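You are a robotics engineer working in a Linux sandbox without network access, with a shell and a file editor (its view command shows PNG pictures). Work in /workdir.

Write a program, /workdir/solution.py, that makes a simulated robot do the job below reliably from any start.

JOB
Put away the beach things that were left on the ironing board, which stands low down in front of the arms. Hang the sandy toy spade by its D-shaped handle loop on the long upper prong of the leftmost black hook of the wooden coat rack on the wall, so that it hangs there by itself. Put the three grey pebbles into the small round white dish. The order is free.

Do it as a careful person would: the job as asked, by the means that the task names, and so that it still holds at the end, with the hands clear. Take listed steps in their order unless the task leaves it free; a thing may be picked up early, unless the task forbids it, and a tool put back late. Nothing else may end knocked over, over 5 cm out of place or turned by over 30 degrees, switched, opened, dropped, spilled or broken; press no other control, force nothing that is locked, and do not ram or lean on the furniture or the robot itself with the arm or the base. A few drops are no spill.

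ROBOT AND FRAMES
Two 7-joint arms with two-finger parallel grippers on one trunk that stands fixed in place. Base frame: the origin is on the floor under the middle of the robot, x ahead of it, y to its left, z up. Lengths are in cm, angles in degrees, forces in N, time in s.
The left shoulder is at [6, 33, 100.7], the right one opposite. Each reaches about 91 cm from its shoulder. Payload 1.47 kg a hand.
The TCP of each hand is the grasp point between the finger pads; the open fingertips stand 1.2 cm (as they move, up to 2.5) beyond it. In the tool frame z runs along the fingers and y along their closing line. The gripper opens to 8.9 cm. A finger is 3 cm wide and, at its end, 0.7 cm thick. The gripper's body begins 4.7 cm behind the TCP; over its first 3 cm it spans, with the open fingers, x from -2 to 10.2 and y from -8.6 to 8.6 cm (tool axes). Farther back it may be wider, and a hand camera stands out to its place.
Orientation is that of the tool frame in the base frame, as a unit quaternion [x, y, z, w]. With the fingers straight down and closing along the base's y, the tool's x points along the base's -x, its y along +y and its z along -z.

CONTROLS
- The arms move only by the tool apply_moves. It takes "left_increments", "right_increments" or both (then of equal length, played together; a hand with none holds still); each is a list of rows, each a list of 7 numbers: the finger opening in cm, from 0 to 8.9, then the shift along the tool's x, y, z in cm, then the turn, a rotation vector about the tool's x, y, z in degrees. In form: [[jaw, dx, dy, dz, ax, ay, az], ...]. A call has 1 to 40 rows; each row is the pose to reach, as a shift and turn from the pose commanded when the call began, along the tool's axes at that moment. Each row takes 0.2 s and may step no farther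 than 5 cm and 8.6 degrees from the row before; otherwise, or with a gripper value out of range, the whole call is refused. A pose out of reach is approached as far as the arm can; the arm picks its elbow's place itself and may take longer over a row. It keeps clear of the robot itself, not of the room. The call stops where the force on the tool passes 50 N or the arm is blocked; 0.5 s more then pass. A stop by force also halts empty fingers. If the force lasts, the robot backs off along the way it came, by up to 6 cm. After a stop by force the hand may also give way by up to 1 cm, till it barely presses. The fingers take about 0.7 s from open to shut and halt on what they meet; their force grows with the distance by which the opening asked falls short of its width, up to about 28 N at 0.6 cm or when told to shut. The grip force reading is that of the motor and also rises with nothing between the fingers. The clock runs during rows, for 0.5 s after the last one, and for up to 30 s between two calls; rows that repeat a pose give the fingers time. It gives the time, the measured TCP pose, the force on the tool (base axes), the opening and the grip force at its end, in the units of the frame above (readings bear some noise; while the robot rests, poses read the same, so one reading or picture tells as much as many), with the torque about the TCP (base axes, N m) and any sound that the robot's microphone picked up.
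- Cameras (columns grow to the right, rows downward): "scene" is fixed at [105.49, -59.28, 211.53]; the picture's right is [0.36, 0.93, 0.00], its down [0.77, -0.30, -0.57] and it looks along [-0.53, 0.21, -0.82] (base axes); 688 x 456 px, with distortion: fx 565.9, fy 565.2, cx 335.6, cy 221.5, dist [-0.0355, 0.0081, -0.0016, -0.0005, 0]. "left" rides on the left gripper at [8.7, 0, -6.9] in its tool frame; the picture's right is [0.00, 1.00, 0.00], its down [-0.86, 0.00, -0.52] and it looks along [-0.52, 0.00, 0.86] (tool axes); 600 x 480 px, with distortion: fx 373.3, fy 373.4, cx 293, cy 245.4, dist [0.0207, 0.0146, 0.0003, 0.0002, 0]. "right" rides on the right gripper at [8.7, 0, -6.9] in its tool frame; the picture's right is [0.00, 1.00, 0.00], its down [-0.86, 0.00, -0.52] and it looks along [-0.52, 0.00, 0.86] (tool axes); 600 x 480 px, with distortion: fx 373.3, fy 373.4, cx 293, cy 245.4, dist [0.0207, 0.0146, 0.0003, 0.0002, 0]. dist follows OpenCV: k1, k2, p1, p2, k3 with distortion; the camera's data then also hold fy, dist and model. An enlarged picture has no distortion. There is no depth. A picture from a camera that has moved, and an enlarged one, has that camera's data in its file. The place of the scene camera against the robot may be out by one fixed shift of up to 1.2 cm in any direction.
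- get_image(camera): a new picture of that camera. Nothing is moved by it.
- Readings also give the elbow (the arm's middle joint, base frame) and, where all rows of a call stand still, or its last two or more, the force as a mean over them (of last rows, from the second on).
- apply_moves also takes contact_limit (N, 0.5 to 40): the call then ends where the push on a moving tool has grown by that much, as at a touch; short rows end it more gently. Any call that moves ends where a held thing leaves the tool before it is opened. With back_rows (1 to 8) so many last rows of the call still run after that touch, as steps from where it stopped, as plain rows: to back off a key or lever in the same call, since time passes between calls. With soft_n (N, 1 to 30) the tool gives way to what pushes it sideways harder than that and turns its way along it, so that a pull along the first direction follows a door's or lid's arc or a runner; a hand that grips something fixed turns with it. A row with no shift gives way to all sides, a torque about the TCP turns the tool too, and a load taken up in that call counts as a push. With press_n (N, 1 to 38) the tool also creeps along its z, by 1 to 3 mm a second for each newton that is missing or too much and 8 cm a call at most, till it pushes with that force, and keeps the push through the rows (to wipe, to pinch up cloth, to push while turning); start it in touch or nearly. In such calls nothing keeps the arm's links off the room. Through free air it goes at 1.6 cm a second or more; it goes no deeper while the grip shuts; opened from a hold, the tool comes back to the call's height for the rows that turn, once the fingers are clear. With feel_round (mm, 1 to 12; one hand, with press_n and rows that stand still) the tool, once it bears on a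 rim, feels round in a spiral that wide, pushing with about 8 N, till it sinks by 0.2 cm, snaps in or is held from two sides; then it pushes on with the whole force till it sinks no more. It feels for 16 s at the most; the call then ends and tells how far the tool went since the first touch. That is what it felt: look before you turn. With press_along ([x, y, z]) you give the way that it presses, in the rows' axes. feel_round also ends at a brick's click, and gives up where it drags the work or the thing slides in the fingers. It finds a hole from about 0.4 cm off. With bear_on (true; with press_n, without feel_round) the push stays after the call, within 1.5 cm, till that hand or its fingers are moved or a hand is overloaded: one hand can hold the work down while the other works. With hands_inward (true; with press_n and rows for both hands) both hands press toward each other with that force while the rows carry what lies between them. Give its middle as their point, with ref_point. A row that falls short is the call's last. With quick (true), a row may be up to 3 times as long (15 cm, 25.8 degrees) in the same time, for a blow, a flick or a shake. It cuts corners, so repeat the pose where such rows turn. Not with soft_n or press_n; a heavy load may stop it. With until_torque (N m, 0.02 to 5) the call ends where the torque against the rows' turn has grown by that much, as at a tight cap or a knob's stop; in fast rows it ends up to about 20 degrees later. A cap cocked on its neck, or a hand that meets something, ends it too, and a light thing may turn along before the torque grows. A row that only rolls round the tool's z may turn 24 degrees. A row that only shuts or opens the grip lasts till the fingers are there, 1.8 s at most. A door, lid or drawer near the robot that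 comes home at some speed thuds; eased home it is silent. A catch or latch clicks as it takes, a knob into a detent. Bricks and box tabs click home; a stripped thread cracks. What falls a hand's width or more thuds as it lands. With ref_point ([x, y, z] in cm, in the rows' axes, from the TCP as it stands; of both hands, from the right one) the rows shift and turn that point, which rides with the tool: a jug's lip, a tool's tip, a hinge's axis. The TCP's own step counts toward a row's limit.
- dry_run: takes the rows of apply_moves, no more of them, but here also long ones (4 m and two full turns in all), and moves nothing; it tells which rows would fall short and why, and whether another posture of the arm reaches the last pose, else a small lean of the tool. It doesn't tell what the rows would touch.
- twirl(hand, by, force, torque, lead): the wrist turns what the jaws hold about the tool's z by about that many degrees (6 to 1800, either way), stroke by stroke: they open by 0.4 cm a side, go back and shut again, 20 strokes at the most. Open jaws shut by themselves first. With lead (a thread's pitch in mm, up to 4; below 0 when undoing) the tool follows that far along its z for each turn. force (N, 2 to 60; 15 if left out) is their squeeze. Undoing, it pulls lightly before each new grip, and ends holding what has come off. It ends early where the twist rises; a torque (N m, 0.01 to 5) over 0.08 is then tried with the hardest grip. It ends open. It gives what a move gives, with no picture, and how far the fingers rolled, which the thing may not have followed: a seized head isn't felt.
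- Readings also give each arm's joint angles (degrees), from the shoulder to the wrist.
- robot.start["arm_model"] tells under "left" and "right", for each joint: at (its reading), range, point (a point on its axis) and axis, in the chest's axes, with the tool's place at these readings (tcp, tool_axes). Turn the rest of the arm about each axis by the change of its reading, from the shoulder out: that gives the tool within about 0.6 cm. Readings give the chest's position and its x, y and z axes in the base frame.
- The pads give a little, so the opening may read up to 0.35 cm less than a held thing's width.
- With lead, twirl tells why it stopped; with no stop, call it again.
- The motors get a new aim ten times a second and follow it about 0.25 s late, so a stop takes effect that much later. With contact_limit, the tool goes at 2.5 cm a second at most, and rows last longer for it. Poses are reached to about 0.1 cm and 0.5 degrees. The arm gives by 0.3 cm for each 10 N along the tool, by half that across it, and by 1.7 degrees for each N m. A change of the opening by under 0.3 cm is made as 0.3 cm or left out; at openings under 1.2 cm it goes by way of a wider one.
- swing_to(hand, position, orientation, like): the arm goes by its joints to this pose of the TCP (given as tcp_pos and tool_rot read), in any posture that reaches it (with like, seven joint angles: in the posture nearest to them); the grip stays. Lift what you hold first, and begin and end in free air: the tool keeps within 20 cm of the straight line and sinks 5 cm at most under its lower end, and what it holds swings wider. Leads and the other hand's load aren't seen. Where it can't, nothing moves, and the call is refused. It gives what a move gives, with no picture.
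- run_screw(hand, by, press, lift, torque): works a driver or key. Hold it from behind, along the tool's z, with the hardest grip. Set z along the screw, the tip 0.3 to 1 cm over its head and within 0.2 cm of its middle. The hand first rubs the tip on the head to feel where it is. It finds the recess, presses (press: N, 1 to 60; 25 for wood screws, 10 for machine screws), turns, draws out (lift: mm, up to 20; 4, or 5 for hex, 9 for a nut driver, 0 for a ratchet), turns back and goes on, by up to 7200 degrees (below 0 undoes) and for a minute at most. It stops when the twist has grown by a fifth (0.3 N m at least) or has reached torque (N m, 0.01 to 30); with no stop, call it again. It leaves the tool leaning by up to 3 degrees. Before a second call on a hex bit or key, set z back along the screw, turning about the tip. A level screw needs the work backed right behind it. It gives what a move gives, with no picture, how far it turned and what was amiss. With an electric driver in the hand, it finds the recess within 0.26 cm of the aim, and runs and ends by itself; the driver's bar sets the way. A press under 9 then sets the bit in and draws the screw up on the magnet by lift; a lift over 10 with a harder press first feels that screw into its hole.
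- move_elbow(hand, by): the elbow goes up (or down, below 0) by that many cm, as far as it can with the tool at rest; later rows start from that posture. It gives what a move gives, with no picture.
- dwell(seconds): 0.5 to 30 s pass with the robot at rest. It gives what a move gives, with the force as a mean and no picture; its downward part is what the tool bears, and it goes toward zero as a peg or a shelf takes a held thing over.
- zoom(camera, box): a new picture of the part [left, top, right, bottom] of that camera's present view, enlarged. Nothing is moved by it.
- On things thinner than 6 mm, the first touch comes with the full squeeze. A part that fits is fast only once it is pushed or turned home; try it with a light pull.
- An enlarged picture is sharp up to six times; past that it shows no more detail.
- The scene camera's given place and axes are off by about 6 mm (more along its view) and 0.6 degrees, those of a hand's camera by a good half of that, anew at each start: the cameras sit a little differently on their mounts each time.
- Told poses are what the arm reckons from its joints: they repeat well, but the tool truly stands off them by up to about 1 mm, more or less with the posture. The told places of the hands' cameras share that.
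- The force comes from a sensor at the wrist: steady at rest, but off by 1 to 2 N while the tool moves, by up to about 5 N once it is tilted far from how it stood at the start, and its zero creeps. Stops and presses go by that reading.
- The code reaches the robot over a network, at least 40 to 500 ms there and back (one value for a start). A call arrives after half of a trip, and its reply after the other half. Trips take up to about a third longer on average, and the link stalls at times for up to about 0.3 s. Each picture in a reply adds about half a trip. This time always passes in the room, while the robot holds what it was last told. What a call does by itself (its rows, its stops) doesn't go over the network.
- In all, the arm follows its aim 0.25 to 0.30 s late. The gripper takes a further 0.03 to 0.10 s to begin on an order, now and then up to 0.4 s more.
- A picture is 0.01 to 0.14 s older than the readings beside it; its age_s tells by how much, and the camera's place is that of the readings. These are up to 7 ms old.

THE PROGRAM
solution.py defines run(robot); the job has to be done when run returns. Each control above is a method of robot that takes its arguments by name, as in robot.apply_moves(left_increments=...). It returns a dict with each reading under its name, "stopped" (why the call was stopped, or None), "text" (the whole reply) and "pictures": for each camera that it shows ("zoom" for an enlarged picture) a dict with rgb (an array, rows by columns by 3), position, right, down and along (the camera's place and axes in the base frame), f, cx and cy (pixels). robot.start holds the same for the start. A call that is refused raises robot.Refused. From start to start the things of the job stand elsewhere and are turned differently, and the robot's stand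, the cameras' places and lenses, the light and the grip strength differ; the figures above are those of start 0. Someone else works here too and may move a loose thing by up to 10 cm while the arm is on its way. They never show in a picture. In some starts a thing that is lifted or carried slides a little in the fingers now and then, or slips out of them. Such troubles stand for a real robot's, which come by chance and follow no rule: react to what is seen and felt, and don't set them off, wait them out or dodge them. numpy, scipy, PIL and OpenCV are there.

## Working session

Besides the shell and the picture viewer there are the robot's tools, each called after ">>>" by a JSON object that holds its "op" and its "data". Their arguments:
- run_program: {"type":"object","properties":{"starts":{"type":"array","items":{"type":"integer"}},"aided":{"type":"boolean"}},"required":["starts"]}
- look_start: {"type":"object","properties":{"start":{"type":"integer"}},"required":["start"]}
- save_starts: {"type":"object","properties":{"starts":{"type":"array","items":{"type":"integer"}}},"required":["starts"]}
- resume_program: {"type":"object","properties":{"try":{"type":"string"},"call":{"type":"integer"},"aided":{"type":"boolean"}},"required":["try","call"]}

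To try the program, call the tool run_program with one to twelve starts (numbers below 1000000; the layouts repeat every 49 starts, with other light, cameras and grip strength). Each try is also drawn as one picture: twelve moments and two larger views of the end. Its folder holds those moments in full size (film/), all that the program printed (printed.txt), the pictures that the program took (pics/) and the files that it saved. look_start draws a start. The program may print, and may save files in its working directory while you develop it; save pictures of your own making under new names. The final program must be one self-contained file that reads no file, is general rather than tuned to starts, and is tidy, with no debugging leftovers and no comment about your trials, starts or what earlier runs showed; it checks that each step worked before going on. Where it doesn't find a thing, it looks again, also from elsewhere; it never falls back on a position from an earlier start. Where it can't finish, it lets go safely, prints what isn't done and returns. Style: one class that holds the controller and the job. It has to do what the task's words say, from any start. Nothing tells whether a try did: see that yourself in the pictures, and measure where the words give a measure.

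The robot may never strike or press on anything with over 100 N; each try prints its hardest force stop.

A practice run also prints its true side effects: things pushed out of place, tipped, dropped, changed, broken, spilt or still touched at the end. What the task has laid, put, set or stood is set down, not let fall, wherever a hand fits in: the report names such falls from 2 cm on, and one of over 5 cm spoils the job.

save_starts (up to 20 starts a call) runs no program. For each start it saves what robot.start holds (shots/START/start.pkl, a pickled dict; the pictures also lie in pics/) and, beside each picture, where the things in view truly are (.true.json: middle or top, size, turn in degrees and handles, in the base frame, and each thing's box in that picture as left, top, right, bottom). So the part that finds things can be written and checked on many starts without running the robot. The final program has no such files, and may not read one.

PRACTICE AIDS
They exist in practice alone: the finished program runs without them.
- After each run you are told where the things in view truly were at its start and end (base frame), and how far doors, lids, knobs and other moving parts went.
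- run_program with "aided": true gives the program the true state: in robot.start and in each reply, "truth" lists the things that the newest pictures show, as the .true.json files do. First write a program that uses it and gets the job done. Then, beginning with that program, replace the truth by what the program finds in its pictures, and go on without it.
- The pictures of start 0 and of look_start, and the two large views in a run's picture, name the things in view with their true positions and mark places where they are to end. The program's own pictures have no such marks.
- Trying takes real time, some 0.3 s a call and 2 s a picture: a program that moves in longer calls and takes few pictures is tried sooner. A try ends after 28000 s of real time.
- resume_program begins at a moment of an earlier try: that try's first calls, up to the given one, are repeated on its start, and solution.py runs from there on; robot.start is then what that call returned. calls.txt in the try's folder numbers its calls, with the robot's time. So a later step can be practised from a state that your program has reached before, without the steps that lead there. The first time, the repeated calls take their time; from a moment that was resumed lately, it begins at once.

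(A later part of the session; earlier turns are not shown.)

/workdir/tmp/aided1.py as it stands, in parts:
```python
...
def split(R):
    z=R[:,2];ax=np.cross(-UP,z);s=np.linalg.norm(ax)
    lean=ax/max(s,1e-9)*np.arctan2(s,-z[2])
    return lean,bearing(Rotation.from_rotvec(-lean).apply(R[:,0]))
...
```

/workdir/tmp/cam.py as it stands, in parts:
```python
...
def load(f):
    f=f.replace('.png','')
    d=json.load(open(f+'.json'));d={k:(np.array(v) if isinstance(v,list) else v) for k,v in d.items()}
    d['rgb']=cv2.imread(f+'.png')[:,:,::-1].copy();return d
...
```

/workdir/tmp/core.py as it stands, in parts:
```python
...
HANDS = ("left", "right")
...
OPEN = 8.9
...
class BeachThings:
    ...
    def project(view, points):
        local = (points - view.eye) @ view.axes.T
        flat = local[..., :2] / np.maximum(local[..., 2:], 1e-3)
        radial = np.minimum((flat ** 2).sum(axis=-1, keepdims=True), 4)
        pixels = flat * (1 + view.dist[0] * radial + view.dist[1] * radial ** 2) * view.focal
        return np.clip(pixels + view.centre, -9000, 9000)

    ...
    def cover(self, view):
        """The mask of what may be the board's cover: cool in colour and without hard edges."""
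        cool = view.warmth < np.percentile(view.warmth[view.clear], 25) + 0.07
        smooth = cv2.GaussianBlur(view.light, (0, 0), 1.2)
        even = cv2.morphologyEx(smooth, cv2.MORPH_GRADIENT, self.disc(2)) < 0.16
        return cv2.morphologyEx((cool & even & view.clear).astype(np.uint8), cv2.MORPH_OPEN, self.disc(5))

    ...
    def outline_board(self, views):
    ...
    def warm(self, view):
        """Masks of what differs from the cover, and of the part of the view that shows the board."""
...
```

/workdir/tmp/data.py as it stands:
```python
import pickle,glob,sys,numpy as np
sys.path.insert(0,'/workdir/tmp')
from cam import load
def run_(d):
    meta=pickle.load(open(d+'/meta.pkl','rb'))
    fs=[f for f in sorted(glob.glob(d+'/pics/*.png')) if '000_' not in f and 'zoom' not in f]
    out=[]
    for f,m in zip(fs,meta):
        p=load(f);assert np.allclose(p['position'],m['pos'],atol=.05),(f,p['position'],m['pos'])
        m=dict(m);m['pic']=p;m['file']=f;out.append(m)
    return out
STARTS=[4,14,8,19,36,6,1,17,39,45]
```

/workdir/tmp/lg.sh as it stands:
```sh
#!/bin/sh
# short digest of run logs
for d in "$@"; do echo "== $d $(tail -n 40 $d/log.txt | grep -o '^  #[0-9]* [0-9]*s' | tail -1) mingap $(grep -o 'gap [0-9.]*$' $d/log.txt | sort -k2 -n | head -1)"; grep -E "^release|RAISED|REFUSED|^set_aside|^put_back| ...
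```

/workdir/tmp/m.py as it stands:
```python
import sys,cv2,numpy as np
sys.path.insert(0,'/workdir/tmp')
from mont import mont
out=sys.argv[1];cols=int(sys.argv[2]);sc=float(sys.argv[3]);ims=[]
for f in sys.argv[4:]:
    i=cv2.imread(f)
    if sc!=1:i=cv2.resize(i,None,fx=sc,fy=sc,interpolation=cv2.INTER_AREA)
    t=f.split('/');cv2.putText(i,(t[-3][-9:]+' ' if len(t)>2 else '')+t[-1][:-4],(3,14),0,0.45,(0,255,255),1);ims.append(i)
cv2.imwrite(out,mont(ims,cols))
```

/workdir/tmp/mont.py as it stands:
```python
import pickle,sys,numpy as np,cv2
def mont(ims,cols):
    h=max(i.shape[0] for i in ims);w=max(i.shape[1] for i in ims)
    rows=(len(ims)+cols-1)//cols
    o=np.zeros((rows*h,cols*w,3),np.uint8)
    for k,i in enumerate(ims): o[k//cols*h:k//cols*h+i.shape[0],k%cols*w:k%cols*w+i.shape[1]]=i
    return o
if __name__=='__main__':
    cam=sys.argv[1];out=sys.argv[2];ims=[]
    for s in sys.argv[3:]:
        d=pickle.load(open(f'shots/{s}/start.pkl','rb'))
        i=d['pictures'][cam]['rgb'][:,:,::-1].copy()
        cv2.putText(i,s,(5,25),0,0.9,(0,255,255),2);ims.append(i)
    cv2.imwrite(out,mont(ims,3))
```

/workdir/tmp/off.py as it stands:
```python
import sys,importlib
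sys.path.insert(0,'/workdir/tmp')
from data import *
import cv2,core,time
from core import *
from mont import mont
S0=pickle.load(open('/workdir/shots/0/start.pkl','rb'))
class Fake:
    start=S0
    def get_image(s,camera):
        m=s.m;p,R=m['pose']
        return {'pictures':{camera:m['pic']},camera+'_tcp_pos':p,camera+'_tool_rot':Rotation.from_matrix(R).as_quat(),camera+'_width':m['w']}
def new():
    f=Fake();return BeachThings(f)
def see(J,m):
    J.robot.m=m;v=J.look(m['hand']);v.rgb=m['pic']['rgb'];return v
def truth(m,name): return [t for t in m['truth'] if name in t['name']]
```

```bash
cd /workdir; tmp/lg.sh runs/016_start{8,12,19,27,39,2,3}; grep -v look runs/016_start29/log.txt | sed 's/ q \[[^]]*\]//' | sed -n '74,150p' | cut -c1-210
```

```text
== runs/016_start8   #168 380s mingap gap 22.0
  #57 131s apply left [71.47 19.43 95.9 ] w 0.0 F [0.2, 0.1, -0.6] stopped in row 4 (left hand): the held thing left the tool; the commanded p  gap 22.1
grasp (left,<cost=14.97 hand=left tilt=18 point=[71.46 19.44 90.89] opening=5.41 inside=[-0.25  0.    2.06]>,1.50,5.20) -> False  
pick_pebble (<point=[71.88 19.4  88.85] area=8.57>,<cost=14.16 hand=left tilt=18 point=[71.48 19.55 90.9 ] opening=5.20 inside=[-0.25 -0.    2.07]>) -> False  
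release underside 0.97 rel dish [1.01 0.07 1.87]
set_in_dish (right) -> False  
release underside 0.20 rel dish [-23.11  -7.42   1.1 ]
set_aside (right) -> None  
release underside 1.98 rel dish [-0.74  0.04  2.88]
set_in_dish (right) -> False  
release underside 0.38 rel dish [-23.25  -7.3    1.28]
set_aside (right) -> None  
release underside 2.57 rel dish [1.33 0.05 3.47]
== runs/016_start12   #157 347s mingap gap 17.3
release underside 0.79 rel dish [0.97 0.04 1.69]
set_in_dish (right) -> False  
release underside -0.01 rel dish [-21.91 -11.52   0.89]
set_aside (right) -> None  
release underside 2.25 rel dish [-0.72 -0.02  3.15]
set_in_dish (right) -> False  
release underside 0.07 rel dish [-21.92 -11.49   0.97]
set_aside (right) -> None  
release underside 3.35 rel dish [1.46 0.2  4.25]
== runs/016_start19   #146 301s mingap gap 16.9
release underside 0.82 rel dish [ 0.66 -0.07  1.72]
pick_pebble (<point=[85.42  7.99 88.84] area=7.90>,<cost=19.23 hand=left tilt=39 point=[84.98  8.01 90.85] opening=6.22 inside=[-0.95 -0.    1.81]>) -> False  
release underside 2.31 rel dish [-1.04 -0.3   3.21]
set_in_dish (right) -> False  
release underside -0.03 rel dish [-19.81 -19.42   0.87]
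set_aside (right) -> None  
release underside 3.01 rel dish [1.34 0.37 3.91]
== runs/016_start27   #178 393s mingap gap 16.8
grasp (left,<cost=13.98 hand=left tilt=15 point=[74.2  31.76 90.93] opening=5.47 inside=[-0.13 -0.    2.04]>,1.50,5.20) -> False  
pick_pebble (<point=[74.4  31.42 88.93] area=8.87>,<cost=12.73 hand=left tilt=15 point=[73.9  31.87 90.95] opening=5.13 inside=[-0.14 -0.    2.06]>) -> False  
release underside 0.66 rel dish [ 0.9  -0.08  1.56]
set_in_dish (right) -> False  
release underside 0.05 rel dish [-19.83 -10.55   0.95]
set_aside (right) -> None  
release underside 2.05 rel dish [-1.15  0.29  2.95]
set_in_dish (right) -> False  
release underside -0.02 rel dish [-19.57 -10.61   0.88]
set_aside (right) -> None  
release underside 3.54 rel dish [-1.   -0.02  4.44]
== runs/016_start39   #211 419s mingap gap 15.7
  #31 67s apply right [54.9  -7.53 95.91] w 0.0 F [0.1, -0.4, -0.2] stopped in row 4 (right hand): the held thing left the tool; the commanded   
grasp (right,<point=[54.95 -7.65 90.96] opening=4.80 inside=[-1.39 -0.    1.81] fit=[10.3  0.  30. ]>,1.00,2.30) -> False  
pick_spade (right) -> False  
set_in_dish (left) -> False  
release underside 0.01 rel dish [-19.89 -21.49   0.91]
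set_aside (left) -> None  
grasp (left,<cost=12.10 hand=left tilt=0 point=[53.86  0.12 90.61] opening=5.51 inside=[ 0.4  -0.    1.77]>,1.50,5.20) -> False  
pick_pebble (<point=[54.17 -0.14 88.85] area=10.12>,<cost=11.43 hand=left tilt=0 point=[53.9   0.16 90.62] opening=5.34 inside=[ 0.4  -0.    1.78]>) -> False  
release underside 0.66 rel dish [1.29 0.22 1.56]
set_in_dish (right) -> False  
release underside 0.06 rel dish [-19.97 -21.24   0.96]
set_aside (right) -> None  
release underside 2.08 rel dish [-1.28 -0.47  2.98]
set_in_dish (right) -> False  
release underside 0.06 rel dish [-20.05 -21.22   0.96]
set_aside (right) -> None  
release underside 2.51 rel dish [1.33 0.44 3.41]
== runs/016_start2   #111 218s mingap gap 26.9
release underside 0.69 rel dish [ 1.37 -0.38  1.59]
release underside 2.19 rel dish [-1.21  0.36  3.09]
release underside 3.20 rel dish [ 1.29 -0.28  4.1 ]
== runs/016_start3   #115 217s mingap gap 16.0
release underside 0.63 rel dish [1.34 0.16 1.53]
release underside 2.09 rel dish [-1.29 -0.32  2.99]
release underside 3.46 rel dish [1.15 0.43 4.36]
  #61 123s apply left [78.14 23.77 90.96] w 5.52 F [0.1, -0.2, -0.2]   gap 17.3
  #62 125s apply left [78.14 23.82 97.44] w 5.52 F [0.2, 0.0, -0.4]   gap 17.3
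grasp (left,<cost=14.70 hand=left tilt=18 point=[78.1  23.77 90.91] opening=5.52 inside=[-0.25 -0.    2.06]>,1.50,5.20) -> False  
pick_pebble (<point=[78.47 23.85 88.88] area=8.43>,<cost=13.55 hand=left tilt=18 point=[77.99 23.79 90.92] opening=5.23 inside=[-0.25 -0.    2.07]>) -> False  
  #63 126s apply left [78.13 23.82 97.94] w 5.52 F [-0.1, 0.0, -0.1]   gap 17.3
  #64 127s apply left [78.13 23.81 98.06] w 5.52 F [0.0, -0.3, 0.0]   gap 17.3
  #65 130s apply left [ 34.03  30.22 123.79] w 8.89 F [-0.1, -0.4, 0.1]   gap 17.4
  #66 133s apply left [ 57.98  16.88 125.22] w 8.89 F [-0.1, -1.3, 0.4]   gap 17.4
  #68 135s apply right [ 58.17 -23.05 125.11] w 8.89 F [0.7, -0.4, -0.2]   gap 23.5
notice (<>,<>) -> None (dish,<point=[81.43  8.91 87.98] quality=0.60>,spade,None,(<point=[ 86.29 -11.08  88.88] area=9.75>,<point=[86.32 51.52 88.88] area=8.94>,<point=[75.39 15.29 88.88] area=6.90>,<point=[ 84
  #70 138s apply right [ 33.93 -30.   123.59] w 8.89 F [0.1, 0.2, -0.1]   gap 17.3
  #71 142s apply left [75.05 15.12 97.51] w 5.08 F [-0.2, -0.3, -0.2]   gap 17.4
notice (<>) -> None (dish,<point=[81.43  9.21 87.98] quality=0.44>,spade,None,(<point=[ 86.29 -11.08  88.88] area=9.75>,<point=[86.32 51.52 88.88] area=8.94>,<point=[75.26 15.36 88.88] area=8.31>,<point=[ 84.7 
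  #73 144s apply left [75.02 15.08 97.4 ] w 4.29 F [0.2, -0.8, 0.0]   gap 17.4
  #74 148s apply left [75.01 15.03 91.02] w 4.29 F [0.0, -0.3, -0.2]   gap 17.4
  #75 149s apply left [74.99 15.01 91.04] w 2.88 F [0.1, -0.4, -0.1]   gap 17.4
  #76 151s apply left [74.96 15.03 95.89] w 2.88 F [0.4, -0.7, -0.8]   gap 17.4
grasp (left,<cost=14.31 hand=left tilt=18 point=[74.98 15.07 90.92] opening=4.31 inside=[-0.25  0.    2.06]>,1.50,5.20) -> True  
pick_pebble (<point=[75.26 15.36 88.88] area=8.31>,<cost=13.51 hand=left tilt=21 point=[74.95 15.16 90.95] opening=5.14 inside=[-0.37 -0.    2.08]>) -> True  
dish_attitude (left) -> (-3.04,30)  
  #77 153s apply left [76.2   9.49 95.77] w 2.88 F [-0.1, -1.3, -0.4]   gap 17.4
notice (<>) -> None (dish,<point=[81.63  8.91 87.98] quality=0.45>,spade,None,(<point=[ 86.29 -11.08  88.88] area=9.75>,<point=[86.32 51.52 88.88] area=8.94>,<point=[ 84.7  -20.98  88.88] area=8.30>)) 0.2cpu
dish_attitude (left) -> (-8.28,30)  
place_in_dish (left,-8.28,30,1) -> [82.62  8.76 87.98] [81.63  8.91 87.98] 
  #79 155s apply left [81.79  8.79 95.75] w 2.88 F [0.2, -1.1, -0.7]   gap 17.4
  #80 161s apply left [81.81  9.   92.21] w 2.88 F [0.2, -1.0, -0.4]   gap 17.4
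  #81 163s apply left [81.81  8.85 91.65] w 2.88 F [0.3, -0.6, 0.2] stopped in row 7 (left hand): the force on the tool changed by as much as w  gap 17.4
move (left,[81.82  8.88 91.04],R) -> False  
release underside 0.86 rel dish [ 0.98 -0.17  1.76]
  #82 164s apply left [81.81  8.85 91.63] w 3.56 F [-0.2, -0.7, -0.1]   gap 17.4
  #83 165s apply left [81.76  8.8  97.43] w 3.56 F [0.2, -0.8, 0.1]   gap 17.4
set_in_dish (left) -> True  
  #84 166s apply left [81.75  8.84 98.05] w 3.56 F [0.1, -1.0, 0.2]   gap 17.4
  #85 170s apply left [ 33.85  30.03 123.6 ] w 8.89 F [0.0, -0.4, 0.2]   gap 17.4
  #86 172s apply left [ 58.22  17.1  125.09] w 8.89 F [0.4, -1.0, -0.4]   gap 17.4
  #88 175s apply right [ 58.03 -23.01 125.25] w 8.89 F [0.6, -0.7, -0.5]   gap 23.6
notice (<>,<>) -> None (dish,<point=[81.53  8.81 87.98] quality=0.63>,spade,None,(<point=[ 86.27 -11.07  88.88] area=9.79>,<point=[86.3  51.58 88.88] area=8.36>,<point=[ 84.5  -20.98  88.88] area=8.14>)) 0.4cpu
  #90 178s apply right [ 33.97 -29.99 123.61] w 8.89 F [0.0, -0.2, -0.3]   gap 17.3
  #91 182s apply left [86.13 51.65 97.51] w 4.8 F [0.1, -1.8, -0.6]   gap 17.3
notice (<>) -> None (dish,<point=[81.53  8.81 87.98] quality=0.63>,spade,None,(<point=[ 86.27 -11.07  88.88] area=9.79>,<point=[86.3  51.58 88.88] area=8.36>,<point=[ 84.5  -20.98  88.88] area=8.14>)) 0.2cpu
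  #93 183s apply left [85.87 51.79 97.54] w 4.8 F [-0.1, -1.9, -0.6]   gap 17.3
  #94 187s apply left [85.93 51.66 90.91] w 4.8 F [0.2, -1.7, -0.3]   gap 17.3
  #95 188s apply left [85.99 51.67 90.9 ] w 0.0 F [0.5, -2.3, -0.4]   gap 17.3
  #96 189s apply left [85.99 51.67 90.9 ] w 4.73 F [0.5, -2.3, -0.3]   gap 17.3
  #97 191s apply left [85.99 51.7  97.47] w 4.73 F [-0.2, -2.0, -0.3]   gap 17.3
grasp (left,<cost=15.18 hand=left tilt=45 point=[85.9  51.71 90.89] opening=4.77 inside=[-1.14 -0.    1.71]>,1.50,5.20) -> False  
pick_pebble (<point=[86.3  51.58 88.88] area=8.36>,<cost=15.18 hand=left tilt=45 point=[85.9  51.71 90.89] opening=4.77 inside=[-1.14 -0.    1.71]>) -> False  
  #98 192s apply left [86.02 51.65 98.  ] w 4.73 F [0.4, -2.0, -0.1]   gap 17.3
  #99 196s apply left [ 34.01  29.9  123.69] w 8.89 F [0.3, 0.3, -0.2]   gap 17.3
  #100 198s swing left [ 33.99  30.02 123.72] w 8.89 F [0.3, -0.2, -0.1]   gap 17.3
  #101 200s apply left [ 58.14  17.02 125.18] w 8.89 F [0.2, -1.0, 0.1]   gap 17.3
  #103 203s apply right [ 58.01 -23.02 125.32] w 8.89 F [0.8, -1.3, -0.4]   gap 23.6
notice (<>,<>) -> None (dish,<point=[81.48  8.81 87.98] quality=0.62>,spade,None,(<point=[ 86.3  -11.07  88.88] area=8.96>,<point=[86.31 51.53 88.88] area=8.79>,<point=[ 84.62 -21.07  88.88] area=8.01>)) 0.5cpu
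  #105 206s apply right [ 34.09 -30.02 123.57] w 8.89 F [-0.1, -0.2, -0.5]   gap 17.2
  #106 209s apply left [85.84 51.6  97.66] w 4.88 F [1.1, -2.2, 1.6]   gap 17.2
notice (<>) -> None (dish,<point=[81.48  8.81 87.98] quality=0.62>,spade,None,(<point=[ 86.3  -11.07  88.88] area=8.96>,<point=[86.31 51.53 88.88] area=8.79>,<point=[ 84.62 -21.07  88.88] area=8.01>)) 0.2cpu
  #108 211s apply left [85.8  51.67 97.32] w 4.88 F [0.4, -1.4, -0.2]   gap 17.2
  #109 214s apply left [85.88 51.61 90.92] w 4.88 F [0.2, -2.0, -0.1]   gap 17.2
  #110 215s apply left [85.88 51.61 90.94] w 0.0 F [0.4, -2.0, -0.3]   gap 17.2
  #111 216s apply left [85.88 51.61 90.93] w 4.8 F [0.2, -1.8, -0.2]   gap 17.2
  #112 218s apply left [85.8  51.59 97.45] w 4.8 F [0.2, -1.9, -0.1]   gap 17.2
grasp (left,<cost=15.55 hand=left tilt=45 point=[85.88 51.63 90.89] opening=4.86 inside=[-1.14  0.    1.71]>,1.50,5.20) -> False  
pick_pebble (<point=[86.31 51.53 88.88] area=8.79>,<cost=15.55 hand=left tilt=45 point=[85.88 51.63 90.89] opening=4.86 inside=[-1.14  0.    1.71]>) -> False  
  #113 219s apply left [85.84 51.62 97.92] w 4.8 F [0.2, -2.2, -0.5]   gap 17.2
  #114 220s apply left [85.83 51.61 98.  ] w 4.8 F [0.3, -1.8, 0.0]   gap 17.2
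  #115 224s apply left [ 33.89  29.97 123.56] w 8.89 F [0.3, -0.6, -0.4]   gap 17.2
  #116 227s apply left [ 58.2   17.08 125.25] w 8.89 F [0.1, -1.4, -0.1]   gap 17.2
  #118 230s apply right [ 58.02 -23.16 125.26] w 8.89 F [0.6, -0.8, -0.5]   gap 23.6
notice (<>,<>) -> None (dish,<point=[81.48  8.81 87.98] quality=0.63>,spade,None,(<point=[ 86.25 -11.05  88.88] area=9.53>,<point=[86.25 51.52 88.88] area=8.99>,<point=[ 84.66 -20.99  88.88] area=8.23>)) 0.4cpu
  #120 234s apply right [ 34.17 -29.95 123.57] w 8.89 F [0.2, -0.1, -0.2]   gap 17.3
  #121 238s apply left [85.86 51.61 97.36] w 4.88 F [0.1, -1.3, -0.7]   gap 17.3
notice (<>) -> None (dish,<point=[81.48  8.81 87.98] quality=0.63>,spade,None,(<point=[ 86.25 -11.05  88.88] area=9.53>,<point=[86.25 51.52 88.88] area=8.99>,<point=[ 84.66 -20.99  88.88] area=8.23>)) 0.2cpu
  #123 239s apply left [85.83 51.63 97.38] w 4.88 F [0.2, -1.7, -0.5]   gap 17.3
  #124 243s apply left [85.78 51.64 90.87] w 4.88 F [0.4, -2.0, -0.1]   gap 17.3
  #125 244s apply left [85.83 51.61 90.98] w 0.0 F [0.1, -2.0, 0.0]   gap 17.3
  #126 245s apply left [85.83 51.62 90.97] w 4.8 F [0.2, -2.1, 0.1]   gap 17.3
  #127 247s apply left [85.79 51.6  97.45] w 4.8 F [0.4, -1.9, 0.1]   gap 17.3
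```

```bash
cd /workdir; f(){ grep -v " look " runs/016_start$1/log.txt | sed 's/ q \[[^]]*\]//;s/gap [0-9.]*$//' | sed -n "$2" | cut -c1-${3:-200}; }; echo 29; f 29 '11,14p' 400; f 29 '66,74p'; echo 39; f 39 '36,100p' 170
```

```text
29
outline_board ((<>,<>,<>,<>)) -> None (86.88,[ 51.03 -58.79],[89.03 52.81]) 
notice (<>,<>,<>,<>) -> None (dish,<point=[81.28  9.01 86.88] quality=0.61>,spade,<point=[ 60.26 -17.91  87.63] heading=-90.00 quality=0.79>,(<point=[ 86.19 -10.83  87.78] area=9.74>,<point=[79.17 24.33 87.78] area=7.42>,<point=[ 84.59 -20.96  87.78] area=9.00>)) 1.0cpu
  #11 21s apply left [ 33.98  29.94 123.73] w 8.89 F [0.4, -0.2, -0.5]   
free_spot (right,[ 51.   -18.   100.71]) -> [ 63.03 -28.79  86.88]  
  #53 108s apply right [ 58.09 -23.07 125.3 ] w 8.89 F [0.9, -0.4, -0.7]   
notice (<>,<>) -> None (dish,<point=[81.38  8.86 87.98] quality=0.61>,spade,None,(<point=[ 86.22 -11.13  88.88] area=9.59>,<point=[86.21 51.54 88.88] area=8.86>,<point=[78.56 23.84 88.88] area=6.85>,<
  #55 111s apply right [ 33.92 -29.94 123.75] w 8.89 F [0.3, 0.1, 0.1]   
  #56 115s apply left [78.07 23.9  97.61] w 5.19 F [0.1, -0.4, -0.2]   
notice (<>) -> None (dish,<point=[81.38  8.86 87.98] quality=0.61>,spade,None,(<point=[ 86.22 -11.13  88.88] area=9.59>,<point=[86.21 51.54 88.88] area=8.86>,<point=[78.47 23.85 88.88] area=8.43>,<poi
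  #58 117s apply left [78.04 23.74 97.42] w 5.48 F [0.0, -0.3, 0.0]   
  #59 121s apply left [78.14 23.78 90.94] w 5.48 F [0.1, -0.1, 0.1]   
  #60 122s apply left [78.14 23.77 90.96] w 0.0 F [0.1, -0.1, 0.1]   
  #61 123s apply left [78.14 23.77 90.96] w 5.52 F [0.1, -0.2, -0.2]   
39
  #31 67s apply right [54.9  -7.53 95.91] w 0.0 F [0.1, -0.4, -0.2] stopped in row 4 (right hand): the held thing left the tool; the commanded   
move (right,[54.88 -7.59 95.96]) -> False  
  #32 68s apply right [54.91 -7.55 95.93] w 4.79 F [0.2, -0.4, -0.3]   
  #33 70s apply right [54.89 -7.55 97.45] w 4.79 F [-0.1, 0.0, -0.2]   
grasp (right,<point=[54.95 -7.65 90.96] opening=4.80 inside=[-1.39 -0.    1.81] fit=[10.3  0.  30. ]>,1.00,2.30) -> False  
pick_spade (right) -> False  
  #34 71s apply right [54.87 -7.54 97.95] w 4.79 F [-0.2, -0.2, -0.2]   
  #35 75s apply right [ 34.03 -29.89 123.69] w 8.89 F [-0.1, -0.1, 0.0]   
  #36 79s swing right [ 34.04 -30.01 123.76] w 8.89 F [-0.2, -0.4, -0.3]   
  #37 82s apply left [ 53.28  16.77 125.26] w 8.89 F [-0.1, 0.0, 0.0]   
  #39 85s apply right [ 53.24 -23.32 125.34] w 8.89 F [-0.3, -0.1, 0.0]   
notice (<>,<>) -> None (dish,<point=[74.13 21.5  87.95] quality=0.62>,spade,<point=[ 54.85 -18.    88.7 ] heading=-90.00 quality=0.78>,(<point=[74.49  0.07 88.85] area=8.
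  #41 88s apply left [ 33.93  30.08 123.75] w 8.89 F [-0.1, 0.3, -0.3]   
  #42 92s apply right [ 54.79  -7.93 100.98] w 4.79 F [0.0, -0.3, -0.1]   
notice (<>) -> None (dish,<point=[74.13 21.5  87.95] quality=0.62>,spade,<point=[ 54.96 -18.    88.7 ] heading=-89.62 quality=0.78>,(<point=[74.49  0.07 88.85] area=8.52>
  #44 94s apply right [ 54.92  -7.95 100.96] w 4.79 F [0.0, 0.0, 0.2]   
  #45 99s apply right [54.83 -7.99 90.85] w 4.79 F [-0.4, 0.1, 0.0]   
  #46 101s apply right [54.82 -7.98 90.88] w 1.61 F [-0.2, -0.1, -0.1]   
  #47 102s apply right [54.78 -7.97 96.06] w 1.61 F [-0.3, 0.0, -0.6]   
grasp (right,<point=[54.9  -8.   90.96] opening=4.80 inside=[-1.39  0.    1.81] fit=[10.3  0.  30. ]>,1.00,2.30) -> True  
pick_spade (right) -> True  
  #48 107s apply right [ 35.03 -37.6  157.29] w 1.57 F [0.7, 0.1, -1.3]   
check_grip (right) -> <> [10.3   0.3  26.62] 
  #50 114s apply right [ 35.03 -48.73 160.8 ] w 1.57 F [0.2, 0.3, -0.6]   
  #51 114s apply right [ 35.13 -49.1  160.91] w 1.57 F [0.5, -0.1, -0.2]   
check_grip (right) -> <> [10.3 -0.  27. ] 
  #53 116s apply right [ 35.   -49.15 160.9 ] w 1.57 F [0.3, 0.0, -0.6]   
  #54 120s apply right [ 35.1  -52.43 157.12] w 1.57 F [0.3, 0.4, -0.9]   
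check_grip (right) -> <> [10.3  0.9 30. ] 
prong_in_front (<>,[ 34.97 -59.73 164.31],R) -> True  
  #56 123s apply right [ 35.23 -53.57 155.68] w 1.57 F [-0.2, 0.1, -0.4]   
  #57 125s apply right [ 35.25 -53.22 155.43] w 1.57 F [-0.2, 0.2, -0.4] stopped in row 6 (right hand): the force on the tool changed by as much as   
move (right,[ 35.21 -52.79 155.05],R) -> False  
thread_loop (right) -> True  
  #58 126s apply right [ 35.25 -53.21 155.44] w 2.45 F [-0.3, 0.2, -0.1]   
  #59 127s apply right [ 35.26 -53.21 155.43] w 7.0 F [-0.1, 0.3, 0.1]   
  #60 130s apply right [ 35.12 -38.24 158.39] w 7.0 F [0.4, 0.5, 0.1]   
prong_in_front (<>,[ 36.77 -60.74 161.84],R) -> True  
spade_hangs (<>) -> True  
  #62 132s apply right [ 35.04 -28.18 158.38] w 7.0 F [-0.2, 0.2, 0.0]   
  #63 138s apply right [ 34.   -30.16 123.68] w 8.89 F [-0.1, 0.5, 0.3]   
attempt (fn) -> None  
  #64 141s apply left [ 53.17  16.81 125.29] w 8.89 F [0.0, 0.3, -0.1]   
  #66 143s apply right [ 53.23 -23.18 125.11] w 8.89 F [-0.2, 0.3, 0.2]   
notice (<>,<>) -> None (dish,<point=[74.13 21.5  87.95] quality=0.62>,spade,None,(<point=[74.34  0.05 88.85] area=8.31>,<point=[80.03 -1.74 88.85] area=7.37>,<point=[ 69.
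  #68 146s apply right [ 33.98 -30.07 123.8 ] w 8.89 F [-0.5, 0.4, 0.3]   
  #69 150s apply left [74.27  0.37 97.4 ] w 5.81 F [-0.2, 0.3, -0.2]   
notice (<>) -> None (dish,<point=[74.13 21.5  87.95] quality=0.62>,spade,None,(<point=[74.73 -0.05 88.85] area=9.91>,<point=[80.15 -1.83 88.85] area=8.73>,<point=[ 69.99 
  #71 152s apply left [74.51  0.4  97.4 ] w 5.81 F [-0.1, 0.2, 0.0]   
  #72 156s apply left [74.34  0.2  90.91] w 5.81 F [-0.1, 0.1, -0.2]   
  #73 158s apply left [74.34  0.21 90.94] w 3.25 F [-0.2, 0.2, 0.1]   
  #74 159s apply left [74.3   0.14 95.91] w 3.25 F [-0.3, 0.0, -0.8]   
grasp (left,<cost=15.01 hand=left tilt=24 point=[74.43  0.29 90.89] opening=5.93 inside=[-0.47 -0.    2.03]>,1.50,5.20) -> True  
pick_pebble (<point=[74.73 -0.05 88.85] area=9.91>,<cost=14.30 hand=left tilt=21 point=[74.23  0.36 90.89] opening=5.82 inside=[-0.36 -0.    2.05]>) -> True  
dish_attitude (left) -> (17.52,9)  
  #75 163s apply left [69.95 20.24 95.91] w 3.25 F [-0.3, 0.0, -0.3]   
notice (<>) -> None (dish,<point=[74.13 21.5  87.95] quality=0.62>,spade,None,(<point=[80.15 -1.83 88.85] area=8.73>,<point=[ 69.99 -20.98  88.85] area=7.96>)) 0.3cpu
dish_attitude (left) -> (17.52,9)  
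  #77 165s apply left [ 64.76  18.49 104.89] w 3.25 F [-0.3, 0.2, -0.4]   
notice (<>) -> None (dish,<point=[74.13 21.5  87.95] quality=0.62>,spade,None,(<point=[80.15 -1.83 88.85] area=8.73>,<point=[ 69.99 -20.98  88.85] area=7.96>)) 0.3cpu
set_in_dish (left) -> False  
free_spot (left,[ 48.01   0.   100.71]) -> [54.23 -0.   87.95]  
  #79 168s apply left [50.62  2.52 96.  ] w 3.18 F [0.0, 0.6, -0.5]   
notice (<>) -> None (dish,<point=[74.13 21.5  87.95] quality=0.62>,spade,None,(<point=[80.15 -1.83 88.85] area=8.73>,<point=[ 69.99 -20.98  88.85] area=7.96>)) 0.2cpu
  #81 170s apply left [53.92  0.16 95.85] w 3.18 F [-0.3, 0.2, -0.4]   
```

View /workdir/runs/016_start39/film.png

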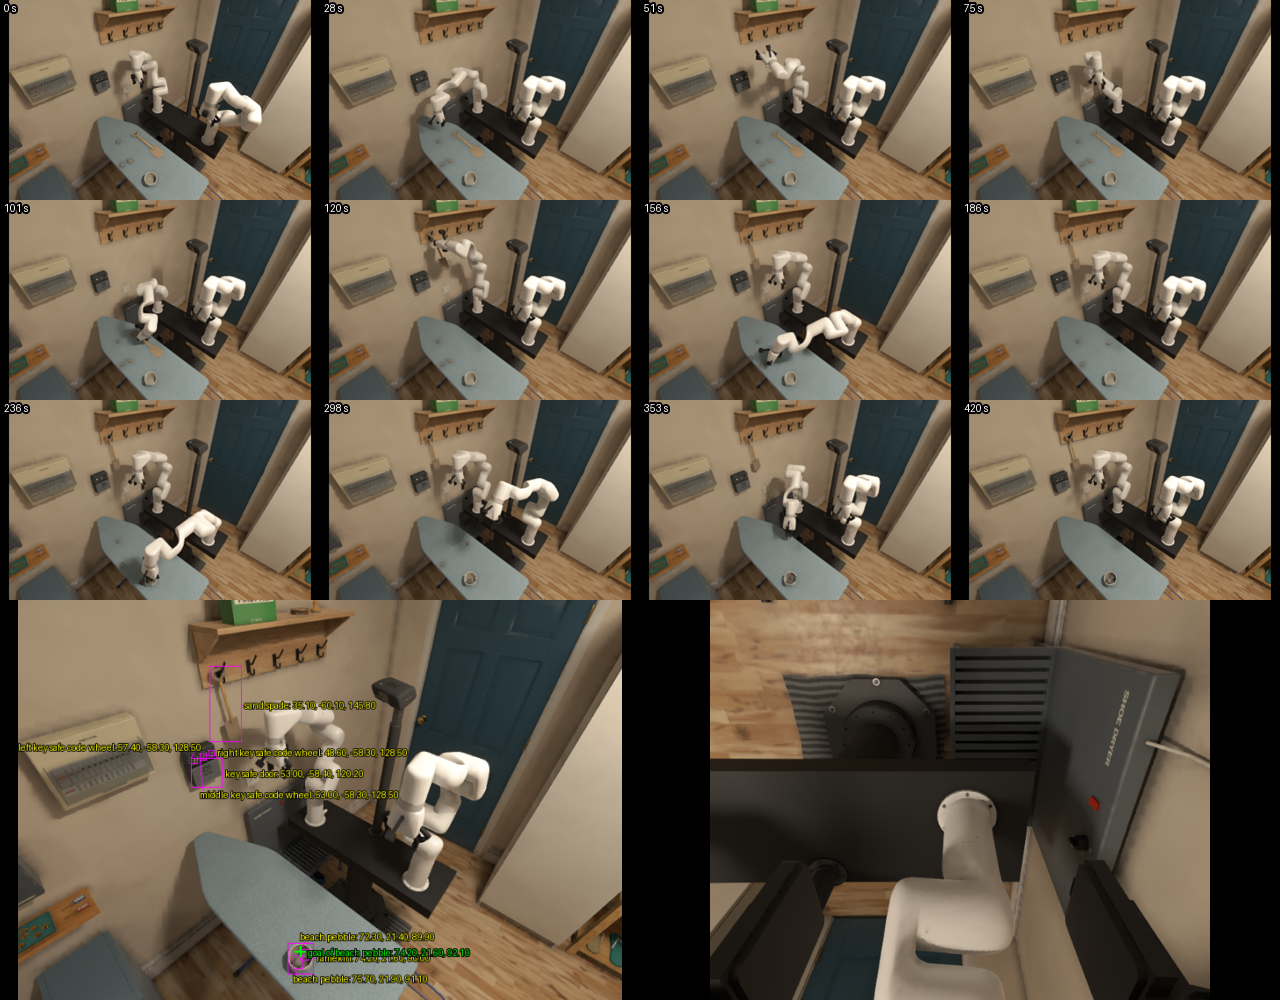

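```bash
cd /workdir; ls runs/016_start39/pics | grep png | tr '\n' ' ' | cut -c1-500; echo; ls runs/016_start29/pics | grep png | tr '\n' ' ' | cut -c1-500; grep -c . runs/016_start39/calls.txt; sed -n '1,3p' runs/016_start39/calls.txt | cut -c1-200
```

```text
000_left.png 000_right.png 000_scene.png 005_left.png 008_left.png 010_right.png 013_right.png 017_right.png 024_right.png 026_right.png 028_right.png 031_right.png 035_right.png 050_left.png 052_right.png 056_right.png 065_right.png 069_right.png 073_right.png 080_right.png 085_left.png 087_right.png 091_left.png 098_left.png 101_left.png 103_left.png 115_left.png 117_right.png 121_left.png 131_left.png 133_right.png 137_left.png 143_left.png 155_left.png 157_right.png 161_right.png 167_right.p

000_left.png 000_right.png 000_scene.png 005_left.png 007_left.png 010_right.png 012_right.png 016_right.png 023_right.png 025_right.png 027_right.png 030_right.png 036_right.png 045_right.png 049_right.png 053_right.png 061_right.png 068_left.png 070_right.png 074_left.png 087_left.png 089_right.png 093_left.png 100_left.png 111_left.png 113_right.png 117_left.png 128_left.png 131_right.png 134_left.png 146_left.png 148_right.png 151_left.png 164_left.png 166_right.png 170_left.png 180_left.png
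211
1 3.6 s swing_to
2 7.6 s swing_to
3 10.8 s apply_moves
```

```bash
cd /workdir; a=runs/016_start39/pics; b=runs/016_start29/pics; python3 tmp/m.py tmp/o.png 3 0.8 $a/069_right.png $a/073_right.png $a/080_right.png $a/101_left.png $a/103_left.png runs/016_start12/pics/$(ls runs/016_start12/pics | grep right.png | sed -n 13p) $b/005_left.png $b/068_left.png $b/117_left.png
```

```text
(no output)
```

View /workdir/tmp/o.png

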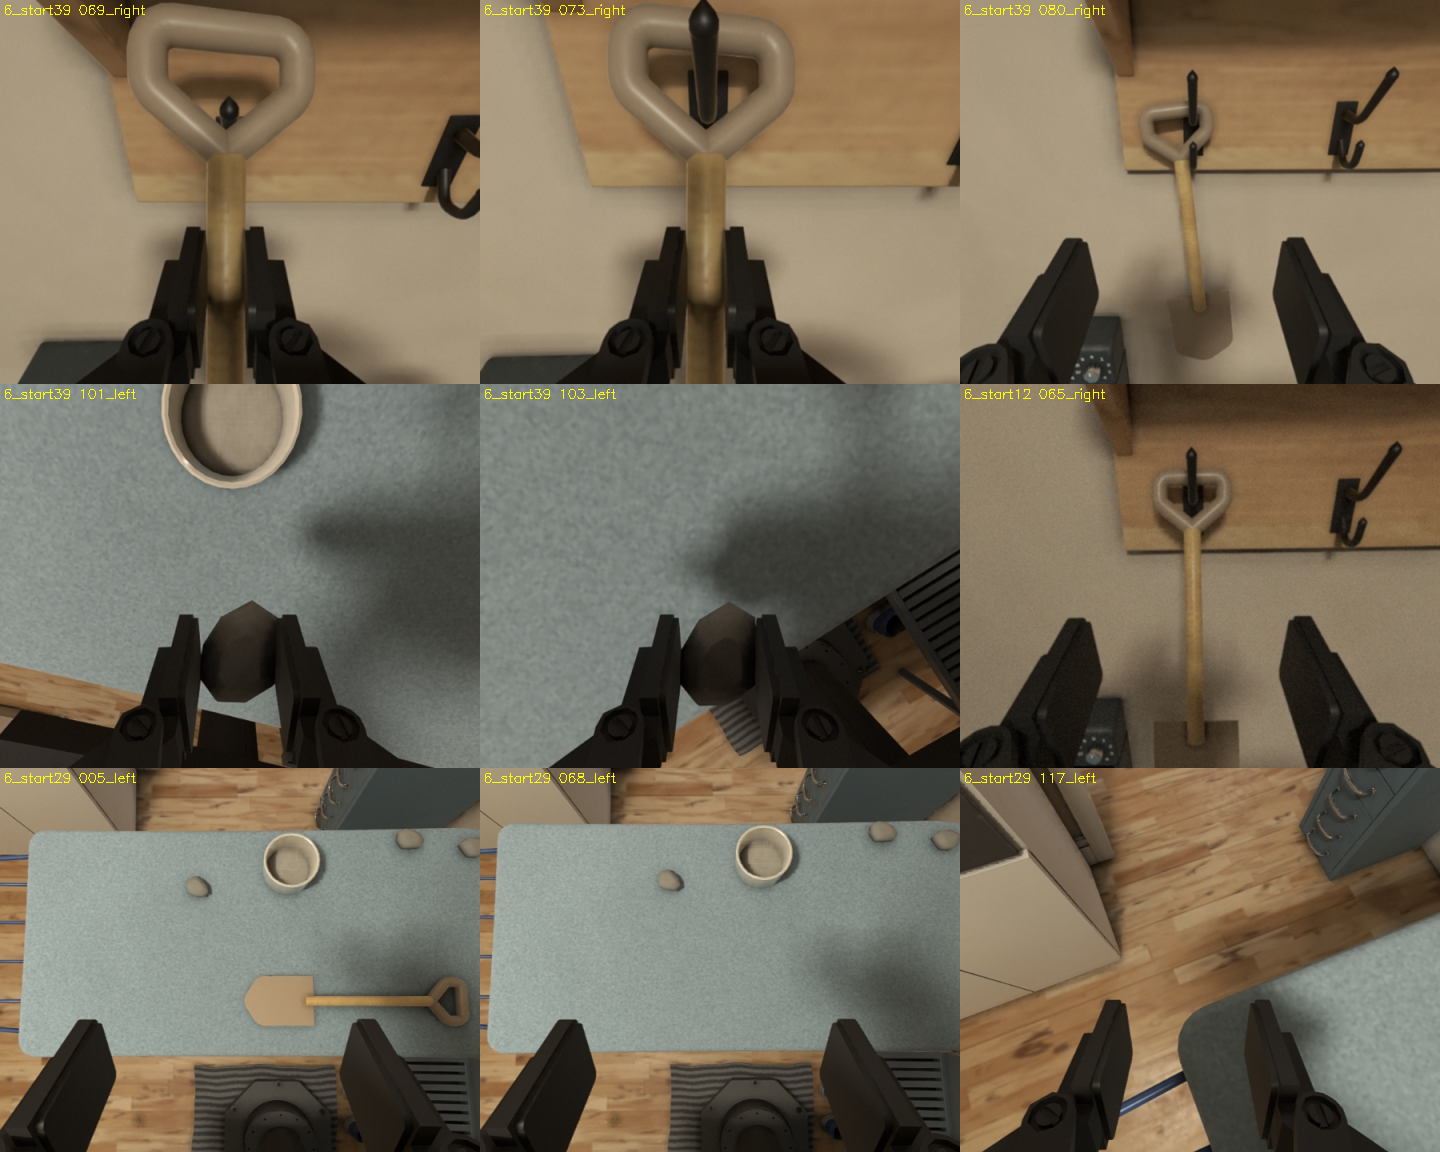

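```bash
cd /workdir; f(){ grep -v " look " runs/016_start$1/log.txt | sed 's/ q \[[^]]*\]//;s/gap [0-9.]*$//' | grep -B$3 -A$4 -m1 -E "$2" | cut -c1-${5:-200}; }; echo 27; f 27 '^grasp.*False' 8 7 ; echo 19; f 19 '^pick_pebble.*False' 4 8 260; cat tmp/cam.py | head -20; grep -h -E "^(outline_board|feel_board)" runs/016_start*/log.txt | cut -c1-120
```

```text
27
  #54 129s apply right [ 33.97 -30.02 123.57] w 8.88 F [-0.3, 0.7, -0.3]   
  #55 132s apply left [73.95 31.83 97.56] w 5.09 F [0.4, -0.1, 0.7]   
notice (<>) -> None (dish,<point=[80.4  10.2  88.03] quality=0.61>,spade,None,(<point=[ 70.9  -18.62  88.93] area=8.32>,<point=[ 82.39 -12.71  88.93] area=8.47>,<point=[74.4  31.42 88.93] area=8.87>))
  #57 134s apply left [74.2  31.78 97.45] w 5.47 F [0.2, 0.1, -0.4]   
  #58 138s apply left [74.24 31.78 90.96] w 5.47 F [-0.3, 0.2, 0.6]   
  #59 140s apply left [74.23 31.78 90.97] w 0.0 F [-0.4, 0.3, 0.5]   
  #60 141s apply left [74.23 31.78 90.97] w 5.52 F [-0.3, 0.3, 0.5]   
  #61 143s apply left [74.22 31.83 97.51] w 5.47 F [0.1, 0.1, 0.4]   
grasp (left,<cost=13.98 hand=left tilt=15 point=[74.2  31.76 90.93] opening=5.47 inside=[-0.13 -0.    2.04]>,1.50,5.20) -> False  
pick_pebble (<point=[74.4  31.42 88.93] area=8.87>,<cost=12.73 hand=left tilt=15 point=[73.9  31.87 90.95] opening=5.13 inside=[-0.14 -0.    2.06]>) -> False  
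  #62 144s apply left [74.2  31.81 98.09] w 5.52 F [0.0, 0.0, 0.0]   
  #63 149s apply left [ 34.06  29.88 123.45] w 8.88 F [0.5, -0.4, 0.1]   
  #64 152s apply left [ 57.55  16.84 125.37] w 8.88 F [0.1, -0.2, -0.1]   
  #66 155s apply right [ 57.65 -23.17 125.2 ] w 8.88 F [-0.2, 0.5, -0.3]   
notice (<>,<>) -> None (dish,<point=[80.4  10.2  88.03] quality=0.61>,spade,None,(<point=[ 70.9  -18.67  88.93] area=8.36>,<point=[ 82.44 -12.85  88.93] area=8.43>,<point=[78.49 26.28 88.93] area=6.96
  #68 159s apply right [ 33.93 -30.1  123.71] w 8.88 F [-0.4, 0.4, -0.6]   
19
notice (<>,<>) -> None (dish,<point=[80.68 18.52 87.94] quality=0.62>,spade,None,(<point=[86.48 -6.71 88.84] area=6.94>,<point=[85.42  7.99 88.84] area=7.90>)) 0.4cpu
  #76 158s apply right [ 33.96 -29.96 123.71] w 8.88 F [0.0, -0.3, 0.1]   
  #77 161s apply left [84.9   8.06 97.21] w 6.2 F [0.1, -0.2, -0.7]   
notice (<>) -> None (dish,<point=[80.68 18.52 87.94] quality=0.62>,spade,None,(<point=[86.48 -6.71 88.84] area=6.94>)) 0.2cpu
pick_pebble (<point=[85.42  7.99 88.84] area=7.90>,<cost=19.23 hand=left tilt=39 point=[84.98  8.01 90.85] opening=6.22 inside=[-0.95 -0.    1.81]>) -> False  
  #79 163s apply left [84.96  8.   97.94] w 6.2 F [0.2, 0.2, 0.2]   
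  #80 168s apply left [ 33.92  30.16 123.58] w 8.88 F [0.4, 0.0, -0.2]   
  #81 171s apply left [ 58.06  16.69 125.29] w 8.88 F [0.5, 0.1, 0.4]   
  #83 174s apply right [ 57.93 -23.58 125.21] w 8.88 F [0.5, 0.1, -0.4]   
notice (<>,<>) -> None (dish,<point=[80.68 18.57 87.94] quality=0.62>,spade,None,(<point=[86.5  -6.64 88.84] area=7.34>,<point=[75.6   8.17 88.84] area=7.52>)) 0.4cpu
  #85 178s apply right [ 34.1  -29.89 123.63] w 8.88 F [0.3, -0.5, -0.1]   
  #86 182s apply left [75.64  8.33 97.75] w 5.6 F [0.4, -0.1, 1.0]   
notice (<>) -> None (dish,<point=[80.68 18.57 87.94] quality=0.62>,spade,None,(<point=[86.5  -6.64 88.84] area=7.34>,<point=[75.36  8.43 88.84] area=9.18>)) 0.2cpu
import json,cv2,numpy as np
np.set_printoptions(precision=2,suppress=True,linewidth=160)
def load(f):
    f=f.replace('.png','')
    d=json.load(open(f+'.json'));d={k:(np.array(v) if isinstance(v,list) else v) for k,v in d.items()}
    d['rgb']=cv2.imread(f+'.png')[:,:,::-1].copy();return d
def ray(p,u,v):
    K=np.array([[p['f'],0,p['cx']],[0,p.get('fy',p['f']),p['cy']],[0,0,1]])
    x,y=cv2.undistortPoints(np.array([[[u,v]]],float),K,np.array(p.get('dist',np.zeros(5)),float))[0,0]
    d=p['right']*x+p['down']*y+p['along'];return d/np.linalg.norm(d)
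def hit(p,u,v,ax,val):
    d=ray(p,u,v);return p['position']+d*(val-p['position'][ax])/d[ax]
def tri(obs):
    A=np.zeros((3,3));b=np.zeros(3)
    for p,u,v in obs:
        d=ray(p,u,v);M=np.eye(3)-np.outer(d,d);A+=M;b+=M@p['position']
    return np.linalg.solve(A,b)
outline_board ((<>,<>,<>,<>)) -> None (88.14,[ 50.98 -57.66],[88.18 51.94]) 
feel_board (right) -> None 88.00 
outline_board ((<>,<>,<>,<>)) -> None (87.63,[ 50.98 -58.83],[88.18 51.97]) 
feel_board (right) -> None 87.94 
outline_board ((<>,<>,<>,<>)) -> None (87.75,[ 31.41 -57.62],[68.61 36.78]) 
feel_board (right) -> None 87.97 
outline_board ((<>,<>,<>,<>)) -> None (87.63,[ 50.6 -58.4],[87.8 52. ]) 
feel_board (right) -> None 88.03 
outline_board ((<>,<>,<>,<>)) -> None (86.88,[ 51.03 -58.79],[89.03 52.81]) 
feel_board (right) -> None 87.98 
outline_board ((<>,<>,<>,<>)) -> None (87.73,[ 46.63 -57.56],[83.43 52.04]) 
feel_board (right) -> None 87.93 
outline_board ((<>,<>,<>,<>)) -> None (87.85,[ 46.23 -58.  ],[83.43 51.6 ]) 
feel_board (right) -> None 87.95 
outline_board ((<>,<>,<>,<>)) -> None (87.40,[ 51.34 -58.76],[88.54 46.84]) 
feel_board (right) -> None 87.95 
```

```bash
cd /workdir; cat > tmp/rep.py <<'E'
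# replay the looks of a logged run
import re,glob,sys
sys.path.insert(0,'/workdir/tmp')
from off import *
from cam import load
NOM=np.array([[0,1,0],[-0.857,0,-0.515],[-0.515,0,0.857]])
def vec(s): return np.array([float(x) for x in s.replace(',',' ').split()])
def looks(d):
    fs=[f for f in sorted(glob.glob(d+'/pics/*.png'),key=lambda f:int(f.split('/')[-1].split('_')[0])) if '000_' not in f]
    last={};out=[];held=None;hung=False;mount={};top=None
    for l in open(d+'/log.txt'):
        m=re.match(r'  #(\d+) \d+s \w+ (\w+) \[([^]]*)\] q \[[^]]*\] w ([\d.]+)',l)
        if m: last[m[2]]=(vec(m[3]),float(m[4]));continue
        m=re.match(r'  #(\d+) look (\w+)',l)
        if m:
            f=fs[len(out)];p=load(f);assert m[2] in f
            R=Rotation.from_matrix(np.array([p['right'],p['down'],p['along']]).T@NOM).as_matrix()
            out.append(dict(n=int(m[1]),hand=m[2],pose=(last[m[2]][0],R),w=last[m[2]][1],pic=p,file=f,held=held,hung=hung));continue
        m=re.match(r'grasp \((\w+).*inside=\[([^]]*)\].*True',l)
        if m: held=(m[1],vec(m[2]))
        if l.startswith(('release','thread_loop')) or 'left the tool' in l: held=None
        if l.startswith('spade_hangs') and 'True' in l: hung=True
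        m=re.match(r'calibrate.*True \[([^]]*)\]',l)
        if m: mount[out[-1]['hand']]=vec(m[1])
        m=re.match(r'feel_board.*None ([\d.]+)',l)
        if m: top=float(m[1])
        m=re.match(r'notice.*dish,<point=\[([^]]*)\]',l)
        if m: out[-1]['dish']=vec(m[1])
    return out,mount,top
def setup(d):
    ms,mount,top=looks(d);J=new();J.mount.update(mount);J.top=top
    J.outline_board([see2(J,m) for m in ms[:4]])
    return J,ms
def see2(J,m):
    J.jaw=dict.fromkeys(HANDS,OPEN)
    if m['held']: J.jaw[m['held'][0]]=0;J.load=SimpleNamespace(inside=m['held'][1])
    return see(J,m)
RUNS=sorted(glob.glob('/workdir/runs/01[56]_start*'))
E
cat > tmp/t6.py <<'E'
from rep import *
ims=[]
for d in ['/workdir/runs/016_start29','/workdir/runs/016_start8']:
  J,ms=setup(d)
  for m in [ms[0],ms[2]]+[[m for m in ms if m['hung']][0]]:
    v=see2(J,m);i=v.rgb[:,:,::-1].copy()
    c=J.cover(v)>0;i[c]=i[c]*0.7+np.array([0,60,0])
    w,b=J.warm(v);i[w&b]=(0,0,255)
    h=ConvexHull(J.corners);pts=np.c_[J.corners[h.vertices],np.full(len(h.vertices),J.top)]
    for p in pts: cv2.circle(i,tuple(J.project(v,p).astype(int)),3,(255,0,255),-1)
    ims.append(cv2.resize(i,None,fx=.8,fy=.8))
cv2.imwrite('/workdir/tmp/o.png',mont(ims,3))
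E
cd tmp; python3 t6.py
```

```text
(no output)
```

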